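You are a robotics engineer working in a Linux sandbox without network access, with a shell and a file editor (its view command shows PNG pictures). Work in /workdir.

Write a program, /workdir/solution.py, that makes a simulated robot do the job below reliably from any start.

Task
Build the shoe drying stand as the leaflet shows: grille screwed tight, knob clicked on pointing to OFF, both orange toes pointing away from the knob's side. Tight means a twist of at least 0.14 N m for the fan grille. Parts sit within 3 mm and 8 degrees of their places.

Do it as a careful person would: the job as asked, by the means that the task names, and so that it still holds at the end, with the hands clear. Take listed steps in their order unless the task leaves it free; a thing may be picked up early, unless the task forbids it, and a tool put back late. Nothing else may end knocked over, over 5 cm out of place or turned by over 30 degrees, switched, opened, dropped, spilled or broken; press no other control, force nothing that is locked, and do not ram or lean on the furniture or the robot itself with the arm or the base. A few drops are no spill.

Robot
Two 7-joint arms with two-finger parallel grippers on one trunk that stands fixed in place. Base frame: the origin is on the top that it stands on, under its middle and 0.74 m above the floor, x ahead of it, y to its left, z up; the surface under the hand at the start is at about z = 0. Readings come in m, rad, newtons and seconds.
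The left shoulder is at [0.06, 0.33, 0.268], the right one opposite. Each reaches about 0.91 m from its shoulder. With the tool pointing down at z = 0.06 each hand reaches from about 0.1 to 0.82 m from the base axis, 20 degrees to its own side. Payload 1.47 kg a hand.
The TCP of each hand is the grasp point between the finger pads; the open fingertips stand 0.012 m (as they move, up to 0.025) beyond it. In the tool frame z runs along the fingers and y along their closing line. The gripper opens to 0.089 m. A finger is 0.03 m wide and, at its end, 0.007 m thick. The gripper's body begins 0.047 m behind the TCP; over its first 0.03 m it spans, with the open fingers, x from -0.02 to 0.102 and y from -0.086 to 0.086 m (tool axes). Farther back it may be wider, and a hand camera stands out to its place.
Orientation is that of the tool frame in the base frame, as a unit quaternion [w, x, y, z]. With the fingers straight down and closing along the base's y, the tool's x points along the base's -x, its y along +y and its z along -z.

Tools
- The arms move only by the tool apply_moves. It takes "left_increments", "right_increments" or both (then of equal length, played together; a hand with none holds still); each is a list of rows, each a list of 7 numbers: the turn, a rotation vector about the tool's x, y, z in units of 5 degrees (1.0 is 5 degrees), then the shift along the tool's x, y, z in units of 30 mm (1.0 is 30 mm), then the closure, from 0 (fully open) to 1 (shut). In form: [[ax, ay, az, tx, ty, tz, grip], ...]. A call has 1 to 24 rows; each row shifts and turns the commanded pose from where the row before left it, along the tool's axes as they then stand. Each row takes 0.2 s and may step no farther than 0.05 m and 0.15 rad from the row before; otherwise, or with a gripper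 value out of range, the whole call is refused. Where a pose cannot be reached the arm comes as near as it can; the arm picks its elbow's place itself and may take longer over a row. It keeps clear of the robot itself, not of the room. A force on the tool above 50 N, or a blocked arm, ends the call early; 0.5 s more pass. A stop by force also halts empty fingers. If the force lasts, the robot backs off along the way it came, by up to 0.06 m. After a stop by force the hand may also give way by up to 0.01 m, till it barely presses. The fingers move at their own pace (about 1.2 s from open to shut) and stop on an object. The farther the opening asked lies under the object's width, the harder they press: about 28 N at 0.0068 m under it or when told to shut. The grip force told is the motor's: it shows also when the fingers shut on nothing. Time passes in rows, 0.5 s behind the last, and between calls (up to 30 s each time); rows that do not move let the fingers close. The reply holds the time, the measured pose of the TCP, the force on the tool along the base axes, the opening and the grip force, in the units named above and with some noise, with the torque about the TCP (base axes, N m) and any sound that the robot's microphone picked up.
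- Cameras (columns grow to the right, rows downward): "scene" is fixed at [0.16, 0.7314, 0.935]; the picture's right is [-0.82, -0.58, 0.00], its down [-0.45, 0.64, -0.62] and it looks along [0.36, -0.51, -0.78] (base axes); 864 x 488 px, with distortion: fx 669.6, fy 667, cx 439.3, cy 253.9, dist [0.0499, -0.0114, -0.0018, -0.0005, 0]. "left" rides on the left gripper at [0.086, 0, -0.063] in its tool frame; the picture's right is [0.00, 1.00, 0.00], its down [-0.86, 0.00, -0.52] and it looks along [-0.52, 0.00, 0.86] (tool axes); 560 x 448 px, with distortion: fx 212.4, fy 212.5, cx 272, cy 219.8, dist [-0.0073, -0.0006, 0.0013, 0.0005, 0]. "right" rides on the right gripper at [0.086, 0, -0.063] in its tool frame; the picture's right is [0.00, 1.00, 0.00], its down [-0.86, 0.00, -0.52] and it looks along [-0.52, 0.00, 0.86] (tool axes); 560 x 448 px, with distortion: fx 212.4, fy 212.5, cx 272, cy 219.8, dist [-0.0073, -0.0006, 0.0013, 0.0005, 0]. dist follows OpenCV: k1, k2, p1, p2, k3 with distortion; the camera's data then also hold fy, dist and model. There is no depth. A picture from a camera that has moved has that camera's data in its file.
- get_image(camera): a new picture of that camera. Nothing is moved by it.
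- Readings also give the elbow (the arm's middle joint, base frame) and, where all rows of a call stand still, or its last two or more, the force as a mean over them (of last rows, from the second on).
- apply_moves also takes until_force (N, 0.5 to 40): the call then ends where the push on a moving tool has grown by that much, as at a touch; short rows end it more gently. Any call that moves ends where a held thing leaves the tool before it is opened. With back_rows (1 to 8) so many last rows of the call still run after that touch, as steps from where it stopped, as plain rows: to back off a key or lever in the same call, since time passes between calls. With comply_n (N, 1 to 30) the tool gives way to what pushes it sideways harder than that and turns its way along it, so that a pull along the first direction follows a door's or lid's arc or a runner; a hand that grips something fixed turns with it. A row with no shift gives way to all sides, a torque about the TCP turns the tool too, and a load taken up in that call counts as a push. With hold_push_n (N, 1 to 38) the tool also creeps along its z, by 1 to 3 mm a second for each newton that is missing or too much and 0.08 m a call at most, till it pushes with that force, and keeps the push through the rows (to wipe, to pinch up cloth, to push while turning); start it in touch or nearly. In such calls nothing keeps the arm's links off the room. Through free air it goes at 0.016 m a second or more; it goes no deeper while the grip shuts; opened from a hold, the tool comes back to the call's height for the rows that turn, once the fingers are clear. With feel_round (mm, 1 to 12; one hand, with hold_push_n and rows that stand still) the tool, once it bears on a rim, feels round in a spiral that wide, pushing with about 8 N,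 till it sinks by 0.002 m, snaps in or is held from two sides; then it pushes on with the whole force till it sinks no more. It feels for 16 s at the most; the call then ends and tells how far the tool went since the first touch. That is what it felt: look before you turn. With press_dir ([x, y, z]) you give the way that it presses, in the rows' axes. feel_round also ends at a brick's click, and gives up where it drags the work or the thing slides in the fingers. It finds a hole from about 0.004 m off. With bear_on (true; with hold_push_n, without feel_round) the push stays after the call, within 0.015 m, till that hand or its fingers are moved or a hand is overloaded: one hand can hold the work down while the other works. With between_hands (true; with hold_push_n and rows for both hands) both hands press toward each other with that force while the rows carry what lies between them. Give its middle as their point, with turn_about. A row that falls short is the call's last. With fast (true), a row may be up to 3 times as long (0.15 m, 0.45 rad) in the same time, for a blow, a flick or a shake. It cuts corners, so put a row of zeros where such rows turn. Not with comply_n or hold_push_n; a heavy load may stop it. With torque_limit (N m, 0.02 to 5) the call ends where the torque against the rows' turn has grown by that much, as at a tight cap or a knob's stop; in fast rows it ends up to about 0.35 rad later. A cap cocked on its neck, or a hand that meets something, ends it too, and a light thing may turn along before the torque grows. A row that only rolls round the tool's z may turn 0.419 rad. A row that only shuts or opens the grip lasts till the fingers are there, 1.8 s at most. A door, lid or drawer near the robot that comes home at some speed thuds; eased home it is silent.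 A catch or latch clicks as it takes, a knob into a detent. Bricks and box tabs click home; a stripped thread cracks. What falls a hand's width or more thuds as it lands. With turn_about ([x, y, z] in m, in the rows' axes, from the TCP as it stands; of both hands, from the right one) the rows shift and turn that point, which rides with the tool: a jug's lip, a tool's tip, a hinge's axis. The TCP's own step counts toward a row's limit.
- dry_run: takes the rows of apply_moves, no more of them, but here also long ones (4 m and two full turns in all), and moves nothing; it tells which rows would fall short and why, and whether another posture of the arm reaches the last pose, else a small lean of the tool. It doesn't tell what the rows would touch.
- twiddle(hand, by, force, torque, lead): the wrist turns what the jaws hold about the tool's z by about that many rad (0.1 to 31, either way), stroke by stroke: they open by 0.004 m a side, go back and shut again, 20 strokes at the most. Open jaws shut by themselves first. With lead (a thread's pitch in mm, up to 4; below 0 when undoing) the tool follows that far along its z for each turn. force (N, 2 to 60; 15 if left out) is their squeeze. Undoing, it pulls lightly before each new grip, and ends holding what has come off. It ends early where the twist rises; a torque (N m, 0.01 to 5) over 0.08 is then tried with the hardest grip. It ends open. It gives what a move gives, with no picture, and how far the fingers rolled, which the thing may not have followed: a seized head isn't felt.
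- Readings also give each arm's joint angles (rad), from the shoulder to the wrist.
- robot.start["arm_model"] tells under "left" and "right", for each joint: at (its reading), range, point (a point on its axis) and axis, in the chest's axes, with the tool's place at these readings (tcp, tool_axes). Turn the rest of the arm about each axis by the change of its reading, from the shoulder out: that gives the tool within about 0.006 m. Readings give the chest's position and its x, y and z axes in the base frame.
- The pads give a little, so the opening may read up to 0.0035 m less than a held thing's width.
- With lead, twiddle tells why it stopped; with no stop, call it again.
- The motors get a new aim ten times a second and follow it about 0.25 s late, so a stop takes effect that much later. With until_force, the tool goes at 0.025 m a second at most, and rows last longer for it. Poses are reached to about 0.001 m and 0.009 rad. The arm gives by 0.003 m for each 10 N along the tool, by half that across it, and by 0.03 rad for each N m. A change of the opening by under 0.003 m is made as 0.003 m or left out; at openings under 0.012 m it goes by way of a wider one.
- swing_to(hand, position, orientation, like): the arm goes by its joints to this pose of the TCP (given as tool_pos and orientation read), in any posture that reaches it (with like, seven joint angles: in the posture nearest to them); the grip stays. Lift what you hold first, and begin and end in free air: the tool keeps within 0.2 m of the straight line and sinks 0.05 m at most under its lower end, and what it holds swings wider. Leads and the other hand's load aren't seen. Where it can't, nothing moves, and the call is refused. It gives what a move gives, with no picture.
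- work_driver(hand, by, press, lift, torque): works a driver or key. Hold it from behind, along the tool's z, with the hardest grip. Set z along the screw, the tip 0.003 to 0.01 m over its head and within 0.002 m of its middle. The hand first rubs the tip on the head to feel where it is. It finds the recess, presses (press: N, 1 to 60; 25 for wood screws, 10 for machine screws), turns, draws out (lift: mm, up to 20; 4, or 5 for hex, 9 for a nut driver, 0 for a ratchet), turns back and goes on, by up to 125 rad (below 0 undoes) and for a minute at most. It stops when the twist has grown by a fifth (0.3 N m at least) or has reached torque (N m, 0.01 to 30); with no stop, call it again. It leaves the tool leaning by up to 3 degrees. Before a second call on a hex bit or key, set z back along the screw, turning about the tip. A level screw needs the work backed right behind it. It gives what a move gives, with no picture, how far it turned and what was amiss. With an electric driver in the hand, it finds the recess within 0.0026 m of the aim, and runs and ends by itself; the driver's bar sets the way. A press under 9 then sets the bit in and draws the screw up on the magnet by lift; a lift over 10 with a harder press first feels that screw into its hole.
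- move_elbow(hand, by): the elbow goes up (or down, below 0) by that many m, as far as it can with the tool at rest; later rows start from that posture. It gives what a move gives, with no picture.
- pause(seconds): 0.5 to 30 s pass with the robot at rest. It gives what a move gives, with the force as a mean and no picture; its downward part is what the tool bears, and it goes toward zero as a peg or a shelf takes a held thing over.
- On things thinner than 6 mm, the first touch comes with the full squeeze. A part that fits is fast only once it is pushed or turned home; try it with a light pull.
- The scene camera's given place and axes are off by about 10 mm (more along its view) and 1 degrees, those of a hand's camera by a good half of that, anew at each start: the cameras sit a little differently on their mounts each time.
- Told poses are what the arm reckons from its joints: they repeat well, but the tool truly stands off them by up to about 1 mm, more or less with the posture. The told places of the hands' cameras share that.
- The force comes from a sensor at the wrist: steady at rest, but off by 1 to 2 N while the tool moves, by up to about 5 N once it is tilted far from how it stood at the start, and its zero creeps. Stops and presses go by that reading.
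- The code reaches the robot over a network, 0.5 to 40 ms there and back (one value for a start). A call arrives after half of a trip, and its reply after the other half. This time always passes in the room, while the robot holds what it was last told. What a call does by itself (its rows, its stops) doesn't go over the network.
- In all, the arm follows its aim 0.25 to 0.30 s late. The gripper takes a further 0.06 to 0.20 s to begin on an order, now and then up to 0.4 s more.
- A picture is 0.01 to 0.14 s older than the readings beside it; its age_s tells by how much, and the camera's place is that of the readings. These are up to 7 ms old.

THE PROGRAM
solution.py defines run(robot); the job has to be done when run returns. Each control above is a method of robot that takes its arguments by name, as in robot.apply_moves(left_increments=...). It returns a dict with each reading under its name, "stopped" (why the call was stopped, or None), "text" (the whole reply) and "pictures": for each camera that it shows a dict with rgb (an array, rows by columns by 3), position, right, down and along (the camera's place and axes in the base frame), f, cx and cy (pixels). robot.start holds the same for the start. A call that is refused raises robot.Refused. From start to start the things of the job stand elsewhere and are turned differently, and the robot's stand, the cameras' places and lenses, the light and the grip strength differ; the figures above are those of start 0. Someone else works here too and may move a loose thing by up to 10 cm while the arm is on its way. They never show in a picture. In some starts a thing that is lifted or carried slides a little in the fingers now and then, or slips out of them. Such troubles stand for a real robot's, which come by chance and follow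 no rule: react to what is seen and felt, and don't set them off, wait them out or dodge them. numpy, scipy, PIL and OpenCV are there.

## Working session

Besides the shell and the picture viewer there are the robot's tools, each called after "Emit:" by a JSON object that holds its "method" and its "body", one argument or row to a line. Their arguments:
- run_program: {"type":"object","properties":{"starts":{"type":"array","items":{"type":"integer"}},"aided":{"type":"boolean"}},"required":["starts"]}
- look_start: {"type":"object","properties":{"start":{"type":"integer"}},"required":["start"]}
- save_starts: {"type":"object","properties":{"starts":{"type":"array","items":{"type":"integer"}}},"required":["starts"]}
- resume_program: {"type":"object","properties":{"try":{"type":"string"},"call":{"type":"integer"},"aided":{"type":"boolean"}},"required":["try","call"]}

Start 0 reads:
clock: 0.0
left_tool_pos: [0.3682, 0.1334, 0.3645]
left_orientation: [-0.001, -0.001, 1.0, -0.001]
left_ft_force: [0.0, 0.0, 0.0]
left_torque: [0.0, 0.0, 0.0]
left_opening: 0.0889
left_grip_force: 0.1
left_joint angles: [1.061, -0.41, -0.384, 2.016, -0.148, 1.508, -2.424]
left_elbow: [0.042, 0.4021, 0.556]
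right_tool_pos: [0.4374, -0.1519, 0.3002]
right_orientation: [0.0, 0.0, 1.0, 0.0]
right_ft_force: [0.0, 0.0, 0.0]
right_torque: [0.0, 0.0, 0.0]
right_opening: 0.0889
right_grip_force: 0.0
right_joint angles: [1.452, -0.351, -0.871, 2.047, -0.274, 1.333, -2.464]
right_elbow: [0.092, -0.4031, 0.5549]
chest position: [-0.0, 0.0, 0.268]
chest axes: [[1.0, 0.0, 0.0], [0.0, 1.0, 0.0], [0.0, 0.0, 1.0]]
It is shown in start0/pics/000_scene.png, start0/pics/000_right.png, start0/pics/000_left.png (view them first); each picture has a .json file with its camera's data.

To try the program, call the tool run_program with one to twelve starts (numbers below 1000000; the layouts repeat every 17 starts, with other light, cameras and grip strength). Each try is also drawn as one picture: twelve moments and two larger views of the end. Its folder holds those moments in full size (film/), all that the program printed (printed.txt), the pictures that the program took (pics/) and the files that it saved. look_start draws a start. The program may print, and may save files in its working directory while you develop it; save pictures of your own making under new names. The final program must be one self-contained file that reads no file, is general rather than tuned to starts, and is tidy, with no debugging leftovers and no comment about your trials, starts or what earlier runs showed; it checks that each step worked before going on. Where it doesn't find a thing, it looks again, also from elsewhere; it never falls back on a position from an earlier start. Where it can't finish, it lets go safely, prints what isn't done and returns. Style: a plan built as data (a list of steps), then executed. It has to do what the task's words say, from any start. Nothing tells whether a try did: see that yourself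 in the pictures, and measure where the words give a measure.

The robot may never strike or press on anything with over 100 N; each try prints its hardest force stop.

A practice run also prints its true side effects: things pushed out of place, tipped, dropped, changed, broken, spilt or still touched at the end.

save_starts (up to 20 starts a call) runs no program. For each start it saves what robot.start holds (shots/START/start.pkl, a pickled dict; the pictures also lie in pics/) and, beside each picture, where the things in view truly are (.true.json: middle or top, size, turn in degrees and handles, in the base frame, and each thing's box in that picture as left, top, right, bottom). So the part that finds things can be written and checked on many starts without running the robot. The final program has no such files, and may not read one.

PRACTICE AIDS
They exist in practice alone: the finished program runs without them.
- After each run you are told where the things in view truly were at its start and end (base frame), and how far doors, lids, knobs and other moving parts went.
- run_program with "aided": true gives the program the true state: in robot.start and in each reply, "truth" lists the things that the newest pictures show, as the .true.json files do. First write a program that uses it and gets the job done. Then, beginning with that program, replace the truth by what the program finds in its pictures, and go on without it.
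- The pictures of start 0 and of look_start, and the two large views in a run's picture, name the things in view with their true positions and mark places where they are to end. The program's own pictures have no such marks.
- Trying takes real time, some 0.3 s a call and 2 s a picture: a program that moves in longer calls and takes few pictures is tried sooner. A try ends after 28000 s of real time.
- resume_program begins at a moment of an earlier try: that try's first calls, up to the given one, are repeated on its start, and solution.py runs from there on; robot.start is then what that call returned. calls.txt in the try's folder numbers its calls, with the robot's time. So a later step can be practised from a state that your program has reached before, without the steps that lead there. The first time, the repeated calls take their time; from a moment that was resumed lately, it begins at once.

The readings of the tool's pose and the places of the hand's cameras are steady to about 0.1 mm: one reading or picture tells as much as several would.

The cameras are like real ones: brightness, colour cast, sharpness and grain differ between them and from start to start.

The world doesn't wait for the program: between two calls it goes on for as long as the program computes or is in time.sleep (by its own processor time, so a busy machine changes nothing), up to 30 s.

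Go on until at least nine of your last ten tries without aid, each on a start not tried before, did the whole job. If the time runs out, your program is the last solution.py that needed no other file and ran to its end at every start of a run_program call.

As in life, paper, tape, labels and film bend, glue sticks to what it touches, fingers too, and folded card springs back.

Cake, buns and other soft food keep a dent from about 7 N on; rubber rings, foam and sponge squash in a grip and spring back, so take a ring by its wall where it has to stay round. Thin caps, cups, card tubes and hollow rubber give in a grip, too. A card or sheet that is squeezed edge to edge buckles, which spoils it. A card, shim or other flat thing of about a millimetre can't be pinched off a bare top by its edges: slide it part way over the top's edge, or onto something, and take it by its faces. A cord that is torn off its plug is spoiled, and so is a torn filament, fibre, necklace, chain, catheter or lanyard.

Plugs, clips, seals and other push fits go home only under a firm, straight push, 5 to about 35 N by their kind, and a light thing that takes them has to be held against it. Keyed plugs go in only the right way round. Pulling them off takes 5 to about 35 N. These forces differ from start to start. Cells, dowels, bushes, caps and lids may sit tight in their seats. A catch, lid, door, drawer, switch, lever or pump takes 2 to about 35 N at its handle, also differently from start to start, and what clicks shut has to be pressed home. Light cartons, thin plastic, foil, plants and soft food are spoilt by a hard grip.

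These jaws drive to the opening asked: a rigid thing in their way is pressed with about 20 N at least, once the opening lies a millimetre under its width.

```bash
cd /workdir; ls -laR . | head -50; cat start0/pics/*.json; nproc; free -g; python3 -V; pip list 2>/dev/null
```

```text
.:
total 16
drwxr-xr-x  4 agent agent 4096 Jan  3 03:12 .
drwxr-xr-x 22 root  root  4096 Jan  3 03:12 ..
drwxr-xr-x  2 agent agent 4096 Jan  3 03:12 pics
drwxr-xr-x  3 agent agent 4096 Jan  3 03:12 start0

./pics:
total 8
drwxr-xr-x 2 agent agent 4096 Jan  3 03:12 .
drwxr-xr-x 4 agent agent 4096 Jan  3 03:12 ..

./start0:
total 12
drwxr-xr-x 3 agent agent 4096 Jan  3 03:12 .
drwxr-xr-x 4 agent agent 4096 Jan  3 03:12 ..
drwxr-xr-x 2 agent agent 4096 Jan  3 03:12 pics

./start0/pics:
total 1348
drwxr-xr-x 2 agent agent   4096 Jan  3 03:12 .
drwxr-xr-x 3 agent agent   4096 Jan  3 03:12 ..
-rw-r--r-- 1 agent agent    275 Jan  1  1970 000_left.json
-rw-r--r-- 1 agent agent 392975 Jan  1  1970 000_left.png
-rw-r--r-- 1 agent agent    274 Jan  1  1970 000_right.json
-rw-r--r-- 1 agent agent 322064 Jan  1  1970 000_right.png
-rw-r--r-- 1 agent agent    275 Jan  1  1970 000_scene.json
-rw-r--r-- 1 agent agent 639600 Jan  1  1970 000_scene.png
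{"position": [0.2824, 0.1332, 0.4276], "right": [-0.0029, 1.0, -0.0016], "down": [0.8563, 0.0034, 0.5166], "along": [0.5166, 0.0002, -0.8563], "f": 212.4, "cx": 272.0, "cy": 219.8, "fy": 212.5, "dist": [-0.0073, -0.0006, 0.0013, 0.0005, 0], "model": "radial", "age_s": 0.047}{"position": [0.3518, -0.1514, 0.3634], "right": [-0.0013, 1.0, 0.0007], "down": [0.8552, 0.0008, 0.5184], "along": [0.5184, 0.0012, -0.8552], "f": 212.4, "cx": 272.0, "cy": 219.8, "fy": 212.5, "dist": [-0.0073, -0.0006, 0.0013, 0.0005, 0], "model": "radial", "age_s": 0.03}{"position": [0.16, 0.7314, 0.935], "right": [-0.8157, -0.5785, 0.0], "down": [-0.4535, 0.6394, -0.6208], "along": [0.3592, -0.5064, -0.784], "f": 669.6, "cx": 439.3, "cy": 253.9, "fy": 667.0, "dist": [0.0499, -0.0114, -0.0018, -0.0005, 0], "model": "radial", "age_s": 0.062}2
               total        used        free      shared  buff/cache   available
Mem:               3           0           3           0           0           3
Swap:              0           0           0
Python 3.13.15
```

View /workdir/start0/pics/000_scene.png

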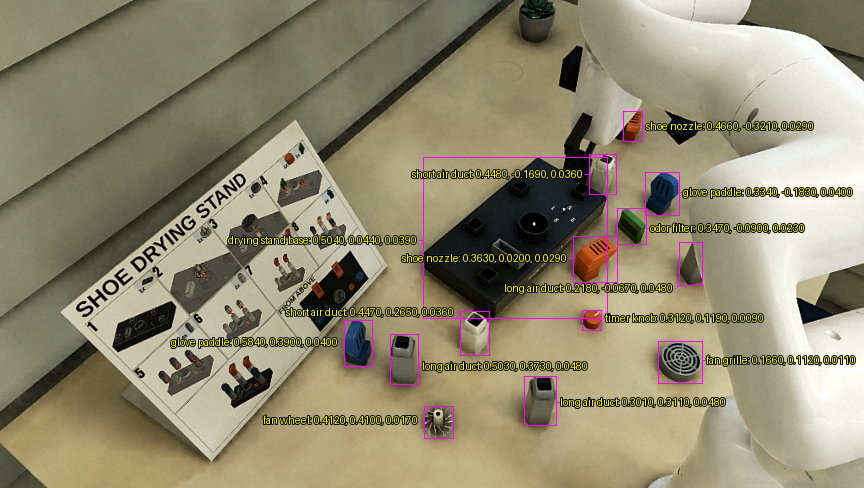

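View /workdir/start0/pics/000_right.png

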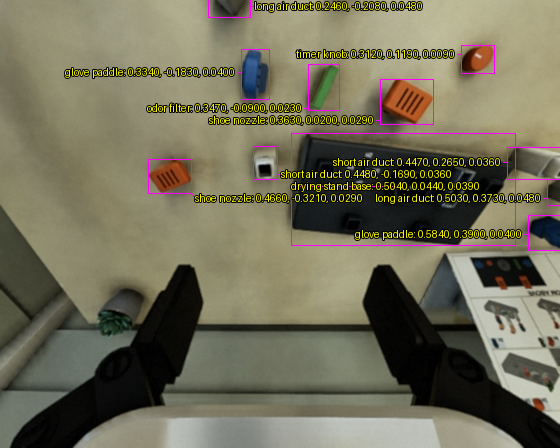

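View /workdir/start0/pics/000_left.png

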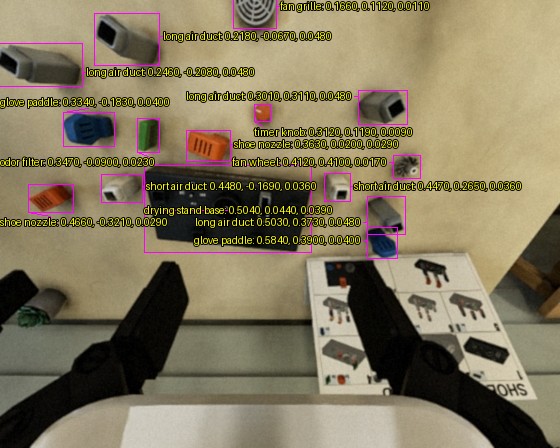

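Emit:
{"method": "save_starts", "body": {
  "starts": [0,1,2,3,4,5,6,7,8,9,10,11,12,13,14,15,16]
}}

```text
shots/0: start.pkl, pics/000_scene.true.json, pics/000_right.true.json, pics/000_left.true.json
shots/1: start.pkl, pics/000_scene.true.json, pics/000_right.true.json, pics/000_left.true.json
shots/2: start.pkl, pics/000_scene.true.json, pics/000_right.true.json, pics/000_left.true.json
shots/3: start.pkl, pics/000_scene.true.json, pics/000_right.true.json, pics/000_left.true.json
shots/4: start.pkl, pics/000_scene.true.json, pics/000_right.true.json, pics/000_left.true.json
shots/5: start.pkl, pics/000_scene.true.json, pics/000_right.true.json, pics/000_left.true.json
shots/6: start.pkl, pics/000_scene.true.json, pics/000_right.true.json, pics/000_left.true.json
shots/7: start.pkl, pics/000_scene.true.json, pics/000_right.true.json, pics/000_left.true.json
shots/8: start.pkl, pics/000_scene.true.json, pics/000_right.true.json, pics/000_left.true.json
shots/9: start.pkl, pics/000_scene.true.json, pics/000_right.true.json, pics/000_left.true.json
shots/10: start.pkl, pics/000_scene.true.json, pics/000_right.true.json, pics/000_left.true.json
shots/11: start.pkl, pics/000_scene.true.json, pics/000_right.true.json, pics/000_left.true.json
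shots/12: start.pkl, pics/000_scene.true.json, pics/000_right.true.json, pics/000_left.true.json
shots/13: start.pkl, pics/000_scene.true.json, pics/000_right.true.json, pics/000_left.true.json
shots/14: start.pkl, pics/000_scene.true.json, pics/000_right.true.json, pics/000_left.true.json
shots/15: start.pkl, pics/000_scene.true.json, pics/000_right.true.json, pics/000_left.true.json
shots/16: start.pkl, pics/000_scene.true.json, pics/000_right.true.json, pics/000_left.true.json
```

```bash
cd /workdir; ls -R shots | head -30; cat shots/0/pics/*scene.true.json; python3 -c "
import pickle
d=pickle.load(open('shots/0/start.pkl','rb'))
for k,v in d.items():
    if k=='pictures':
        for c,p in v.items(): print(c,{a:(b if a!='rgb' else b.shape) for a,b in p.items()})
    else: print(k,v)
import cv2,scipy,numpy;print(cv2.__version__,scipy.__version__,numpy.__version__)
"
```

```text
shots:
0
1
10
11
12
13
14
15
16
2
3
4
5
6
7
8
9

shots/0:
pics
start.pkl

shots/0/pics:
000_left.json
000_left.png
000_left.true.json
000_right.json
000_right.png
000_right.true.json
{"time_s": 0.0, "things": [{"name": "drying stand base", "centre": [0.504, 0.044, 0.039], "size": [0.32, 0.16, 0.078], "yaw": -97.0, "tilt": 0, "foot_top_z": [0.0, 0.078], "box": [423, 157, 607, 318]}, {"name": "long air duct", "centre": [0.301, 0.311, 0.048], "size": [0.034, 0.034, 0.096], "yaw": 38.0, "tilt": 0, "foot_top_z": [0.0, 0.096], "box": [524, 376, 556, 425]}, {"name": "long air duct", "centre": [0.218, -0.067, 0.048], "size": [0.034, 0.034, 0.096], "yaw": 143.0, "tilt": 0, "foot_top_z": [0.0, 0.096], "box": [679, 242, 702, 285]}, {"name": "long air duct", "centre": [0.503, 0.373, 0.048], "size": [0.034, 0.034, 0.096], "yaw": -61.0, "tilt": 0, "foot_top_z": [0.0, 0.096], "box": [390, 334, 418, 384]},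 {"name": "long air duct", "centre": [0.246, -0.208, 0.048], "size": [0.034, 0.034, 0.096], "yaw": 141.0, "tilt": 0, "foot_top_z": [0.0, 0.096]}, {"name": "short air duct", "centre": [0.447, 0.265, 0.036], "size": [0.034, 0.034, 0.071], "yaw": 178.0, "tilt": 0, "foot_top_z": [0.0, 0.071], "box": [460, 311, 489, 355]}, {"name": "shoe nozzle", "centre": [0.363, 0.02, 0.029], "size": [0.034, 0.063, 0.058], "yaw": 158.0, "tilt": 0, "foot_top_z": [0.0, 0.058], "box": [573, 236, 617, 282]}, {"name": "glove paddle", "centre": [0.584, 0.39, 0.04], "size": [0.051, 0.034, 0.08], "yaw": -71.0, "tilt": 0, "foot_top_z": [0.0, 0.08], "box": [344, 320, 372, 366]}, {"name": "short air duct", "centre": [0.448, -0.169, 0.036], "size": [0.034, 0.034, 0.071], "yaw": -86.0, "tilt": 0, "foot_top_z": [0.0, 0.071], "box": [589, 154, 616, 194]}, {"name": "shoe nozzle", "centre": [0.466, -0.321, 0.029], "size": [0.034, 0.063, 0.058], "yaw": 21.0, "tilt": 0, "foot_top_z": [0.0, 0.058], "box": [623, 111, 642, 141]}, {"name": "glove paddle", "centre": [0.334, -0.183, 0.04], "size": [0.051, 0.034, 0.08], "yaw": -9.0, "tilt": 0, "foot_top_z": [0.0, 0.08], "box": [645, 172, 679, 215]}, {"name": "fan wheel", "centre": [0.412, 0.41, 0.017], "size": [0.042, 0.042, 0.034], "yaw": 48.0, "tilt": 0, "foot_top_z": [0.0, 0.034], "box": [424, 406, 453, 438]}, {"name": "odor filter", "centre": [0.347, -0.09, 0.023], "size": [0.012, 0.05, 0.046], "yaw": 68.0, "tilt": 0, "foot_top_z": [0.0, 0.046], "box": [617, 208, 646, 244]}, {"name": "fan grille", "centre": [0.166, 0.112, 0.011], "size": [0.06, 0.06, 0.022], "yaw": 49.0, "tilt": 0, "foot_top_z": [0.0, 0.022], "box": [658, 341, 702, 383]}, {"name": "timer knob", "centre": [0.312, 0.119, 0.009], "size": [0.028, 0.028, 0.018], "yaw": 160.0, "tilt": 0, "foot_top_z":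 [0.0, 0.018], "box": [582, 310, 601, 330]}]}stopped None
text clock: 0.0
left_tool_pos: [0.3682, 0.1334, 0.3645]
left_orientation: [-0.001, -0.001, 1.0, -0.001]
left_ft_force: [0.0, 0.0, 0.0]
left_torque: [0.0, 0.0, 0.0]
left_opening: 0.0889
left_grip_force: 0.1
left_joint angles: [1.061, -0.41, -0.384, 2.016, -0.148, 1.508, -2.424]
left_elbow: [0.042, 0.4021, 0.556]
right_tool_pos: [0.4374, -0.1519, 0.3002]
right_orientation: [0.0, 0.0, 1.0, 0.0]
right_ft_force: [0.0, 0.0, 0.0]
right_torque: [0.0, 0.0, 0.0]
right_opening: 0.0889
right_grip_force: 0.0
right_joint angles: [1.452, -0.351, -0.871, 2.047, -0.274, 1.333, -2.464]
right_elbow: [0.092, -0.4031, 0.5549]
chest position: [-0.0, 0.0, 0.268]
chest axes: [[1.0, 0.0, 0.0], [0.0, 1.0, 0.0], [0.0, 0.0, 1.0]]
clock 0.0
left_tool_pos [0.3682, 0.1334, 0.3645]
left_orientation [-0.001, -0.001, 1.0, -0.001]
left_ft_force [0.0, 0.0, 0.0]
left_torque [0.0, 0.0, 0.0]
left_opening 0.0889
left_grip_force 0.1
left_joint angles [1.061, -0.41, -0.384, 2.016, -0.148, 1.508, -2.424]
left_elbow [0.042, 0.4021, 0.556]
right_tool_pos [0.4374, -0.1519, 0.3002]
right_orientation [0.0, 0.0, 1.0, 0.0]
right_ft_force [0.0, 0.0, 0.0]
right_torque [0.0, 0.0, 0.0]
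right_opening 0.0889
right_grip_force 0.0
right_joint angles [1.452, -0.351, -0.871, 2.047, -0.274, 1.333, -2.464]
right_elbow [0.092, -0.4031, 0.5549]
chest position [-0.0, 0.0, 0.268]
chest axes [[1.0, 0.0, 0.0], [0.0, 1.0, 0.0], [0.0, 0.0, 1.0]]
scene {'position': array([0.16  , 0.7314, 0.935 ]), 'right': array([-0.8157, -0.5785,  0.    ]), 'down': array([-0.4535,  0.6394, -0.6208]), 'along': array([ 0.3592, -0.5064, -0.784 ]), 'f': 669.6, 'cx': 439.3, 'cy': 253.9, 'fy': 667.0, 'dist': array([ 0.0499, -0.0114, -0.0018, -0.0005,  0.    ]), 'model': 'radial', 'age_s': 0.062, 'rgb': (488, 864, 3)}
right {'position': array([ 0.3518, -0.1514,  0.3634]), 'right': array([-1.3e-03,  1.0e+00,  7.0e-04]), 'down': array([8.552e-01, 8.000e-04, 5.184e-01]), 'along': array([ 0.5184,  0.0012, -0.8552]), 'f': 212.4, 'cx': 272.0, 'cy': 219.8, 'fy': 212.5, 'dist': array([-0.0073, -0.0006,  0.0013,  0.0005,  0.    ]), 'model': 'radial', 'age_s': 0.03, 'rgb': (448, 560, 3)}
left {'position': array([0.2824, 0.1332, 0.4276]), 'right': array([-0.0029,  1.    , -0.0016]), 'down': array([0.8563, 0.0034, 0.5166]), 'along': array([ 5.166e-01,  2.000e-04, -8.563e-01]), 'f': 212.4, 'cx': 272.0, 'cy': 219.8, 'fy': 212.5, 'dist': array([-0.0073, -0.0006,  0.0013,  0.0005,  0.    ]), 'model': 'radial', 'age_s': 0.047, 'rgb': (448, 560, 3)}
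arm_model {'left': {'at': [1.06133, -0.40945, -0.38432, 2.01638, -0.14765, 1.50849, -2.42391], 'range': [[-3.05433, 3.05433], [-2.02458, 2.05949], [-3.05433, 3.05433], [-0.05236, 3.15905], [-3.05433, 3.05433], [-1.65806, 3.10669], [-3.05433, 3.05433]], 'point': [[0.06, 0.33, 0.0], [0.06, 0.33, 0.0], [0.0031, 0.4318, 0.2688], [0.0421, 0.4024, 0.2882], [0.3113, 0.1838, 0.3433], [0.3113, 0.1838, 0.3433], [0.3685, 0.1338, 0.2463]], 'axis': [[0.0, 0.0, -1.0], [0.873, 0.4877, 0.0], [0.1942, -0.3475, -0.9174], [0.6416, 0.7524, -0.1493], [-0.7533, 0.6547, 0.0623], [0.6558, 0.7549, -0.0025], [0.0017, 0.0019, 1.0]], 'slides': [False, False, False, False, False, False, False], 'tcp': [0.3682, 0.1335, 0.0965], 'tool_axes': [[-1.0, -0.0024, 0.0017], [-0.0024, 1.0, -0.0019], [-0.0017, -0.0019, -1.0]]}, 'right': {'at': [1.45229, -0.34994, -0.87127, 2.04727, -0.27349, 1.33343, -2.46493], 'range': [[-3.05433, 3.05433], [-2.02458, 2.05949], [-3.05433, 3.05433], [-0.05236, 3.15905], [-3.05433, 3.05433], [-1.65806, 3.10669], [-3.05433, 3.05433]], 'point': [[0.06, -0.33, 0.0], [0.06, -0.33, 0.0], [0.0481, -0.4298, 0.2753], [0.0918, -0.403, 0.2869], [0.3779, -0.1996, 0.279], [0.3779, -0.1996, 0.279], [0.4372, -0.1519, 0.182]], 'axis': [[0.0, 0.0, 1.0], [-0.993, 0.1183, 0.0], [-0.0406, -0.3405, 0.9394], [-0.5543, 0.7899, 0.2624], [0.7573, 0.6094, -0.2347], [-0.6269, 0.7791, -0.0001], [0.0004, 0.0002, -1.0]], 'slides': [False, False, False, False, False, False, False], 'tcp': [0.4372, -0.1519, 0.0322], 'tool_axes': [[-1.0, -0.0009, -0.0004], [-0.0009, 1.0, 0.0002], [0.0004, 0.0002, -1.0]]}}
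4.12.0 1.16.1 2.3.5
```

```bash
cd /workdir; ls shots/0/pics; python3 -c "
import pickle,numpy as np,cv2
ims=[]
for s in range(17):
    d=pickle.load(open(f'shots/{s}/start.pkl','rb'))
    im=d['pictures']['scene']['rgb'][:,:,::-1].copy()
    cv2.putText(im,str(s),(10,30),0,1,(0,0,255),2)
    ims.append(im); print(s,im.shape,d['pictures']['scene']['position'],d['pictures']['scene']['f'],d['pictures']['left']['f'],d['pictures']['right']['f'],d['left_tool_pos'],d['right_tool_pos'],d['chest position'])
ims.append(ims[0]*0)
for k in range(3):
    a=ims[6*k:6*k+6]
    cv2.imwrite(f'pics/all{k}.jpg',np.vstack([np.hstack(a[0:2]),np.hstack(a[2:4]),np.hstack(a[4:6])]))
d=pickle.load(open(f'shots/0/start.pkl','rb'))
im=d['pictures']['scene']['rgb'][:,:,::-1].copy()
src=np.float32([[61,313],[296,121],[387,266],[211,461]]);dst=np.float32([[0,0],[1400,0],[1400,1000],[0,1000]])
cv2.imwrite('pics/leaf0.png',cv2.warpPerspective(im,cv2.getPerspectiveTransform(src,dst),(1400,1000),flags=cv2.INTER_CUBIC))
"
```

```text
000_left.json
000_left.png
000_left.true.json
000_right.json
000_right.png
000_right.true.json
000_scene.json
000_scene.png
000_scene.true.json
0 (488, 864, 3) [0.16   0.7314 0.935 ] 669.6 212.4 212.4 [0.3682, 0.1334, 0.3645] [0.4374, -0.1519, 0.3002] [-0.0, 0.0, 0.268]
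1 (488, 864, 3) [-0.0035 -0.2414  1.4471] 669.6 212.4 212.4 [0.4235, 0.1864, 0.2717] [0.372, -0.1224, 0.3551] [0.0001, -0.0001, 0.2679]
2 (488, 864, 3) [ 0.2301 -0.775   0.7969] 601.8 212.4 212.4 [0.4386, 0.1478, 0.2654] [0.3667, -0.1372, 0.3671] [0.0, -0.0, 0.2678]
3 (488, 864, 3) [0.2    1.1888 0.9643] 669.6 212.4 212.4 [0.3667, 0.1383, 0.3229] [0.4316, -0.1674, 0.2724] [-0.0001, 0.0002, 0.268]
4 (488, 864, 3) [0.0601 0.9934 0.8115] 669.6 212.4 212.4 [0.3764, 0.109, 0.3037] [0.3564, -0.1622, 0.3291] [0.0001, 0.0001, 0.2681]
5 (488, 864, 3) [0.2984 0.8613 0.7929] 563.5 212.4 212.4 [0.3636, 0.1452, 0.321] [0.4359, -0.1554, 0.3006] [-0.0, -0.0, 0.268]
6 (488, 864, 3) [ 0.1724 -1.0084  0.8883] 669.6 212.4 212.4 [0.3463, 0.1829, 0.3617] [0.3686, -0.1316, 0.3248] [0.0, -0.0001, 0.2681]
7 (488, 864, 3) [0.7929 1.0113 0.8948] 669.6 212.4 212.4 [0.3167, 0.0456, 0.3704] [0.3657, -0.2838, 0.3653] [-0.0, 0.0, 0.2678]
8 (488, 864, 3) [ 0.4381 -0.7806  0.6686] 636.9 212.4 212.4 [0.4433, 0.132, 0.2701] [0.4053, -0.2229, 0.2782] [-0.0, -0.0001, 0.2679]
9 (488, 864, 3) [0.1037 0.7048 0.7061] 669.6 212.4 212.4 [0.439, 0.1466, 0.2603] [0.36, -0.1541, 0.3613] [0.0, -0.0002, 0.2679]
10 (488, 864, 3) [0.2566 0.8706 1.2238] 669.6 212.4 212.4 [0.3798, 0.2642, 0.3298] [0.3723, -0.1217, 0.3455] [-0.0001, 0.0002, 0.268]
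11 (488, 864, 3) [0.323  0.6477 0.8869] 526.3 212.4 212.4 [0.3752, 0.1129, 0.3375] [0.429, -0.173, 0.2796] [0.0, 0.0002, 0.2679]
12 (488, 864, 3) [0.3519 0.1645 1.1003] 604.0 212.4 212.4 [0.4317, 0.1673, 0.2716] [0.3949, -0.2414, 0.3427] [0.0001, -0.0002, 0.268]
13 (488, 864, 3) [0.294  0.8109 1.2305] 669.6 212.4 212.4 [0.4544, 0.2285, 0.2727] [0.3519, -0.1717, 0.3303] [-0.0, 0.0002, 0.2679]
14 (488, 864, 3) [0.3747 1.4991 1.217 ] 669.6 212.4 212.4 [0.3344, 0.2044, 0.3682] [0.3656, -0.1403, 0.339] [0.0001, -0.0, 0.268]
15 (488, 864, 3) [0.1428 0.9406 1.1974] 669.6 212.4 212.4 [0.35, 0.175, 0.3427] [0.4296, -0.1713, 0.3032] [-0.0, -0.0001, 0.268]
16 (488, 864, 3) [0.2848 0.7135 0.8064] 593.9 212.4 212.4 [0.3653, 0.2848, 0.3379] [0.3753, -0.1112, 0.3285] [-0.0001, 0.0, 0.2679]
```

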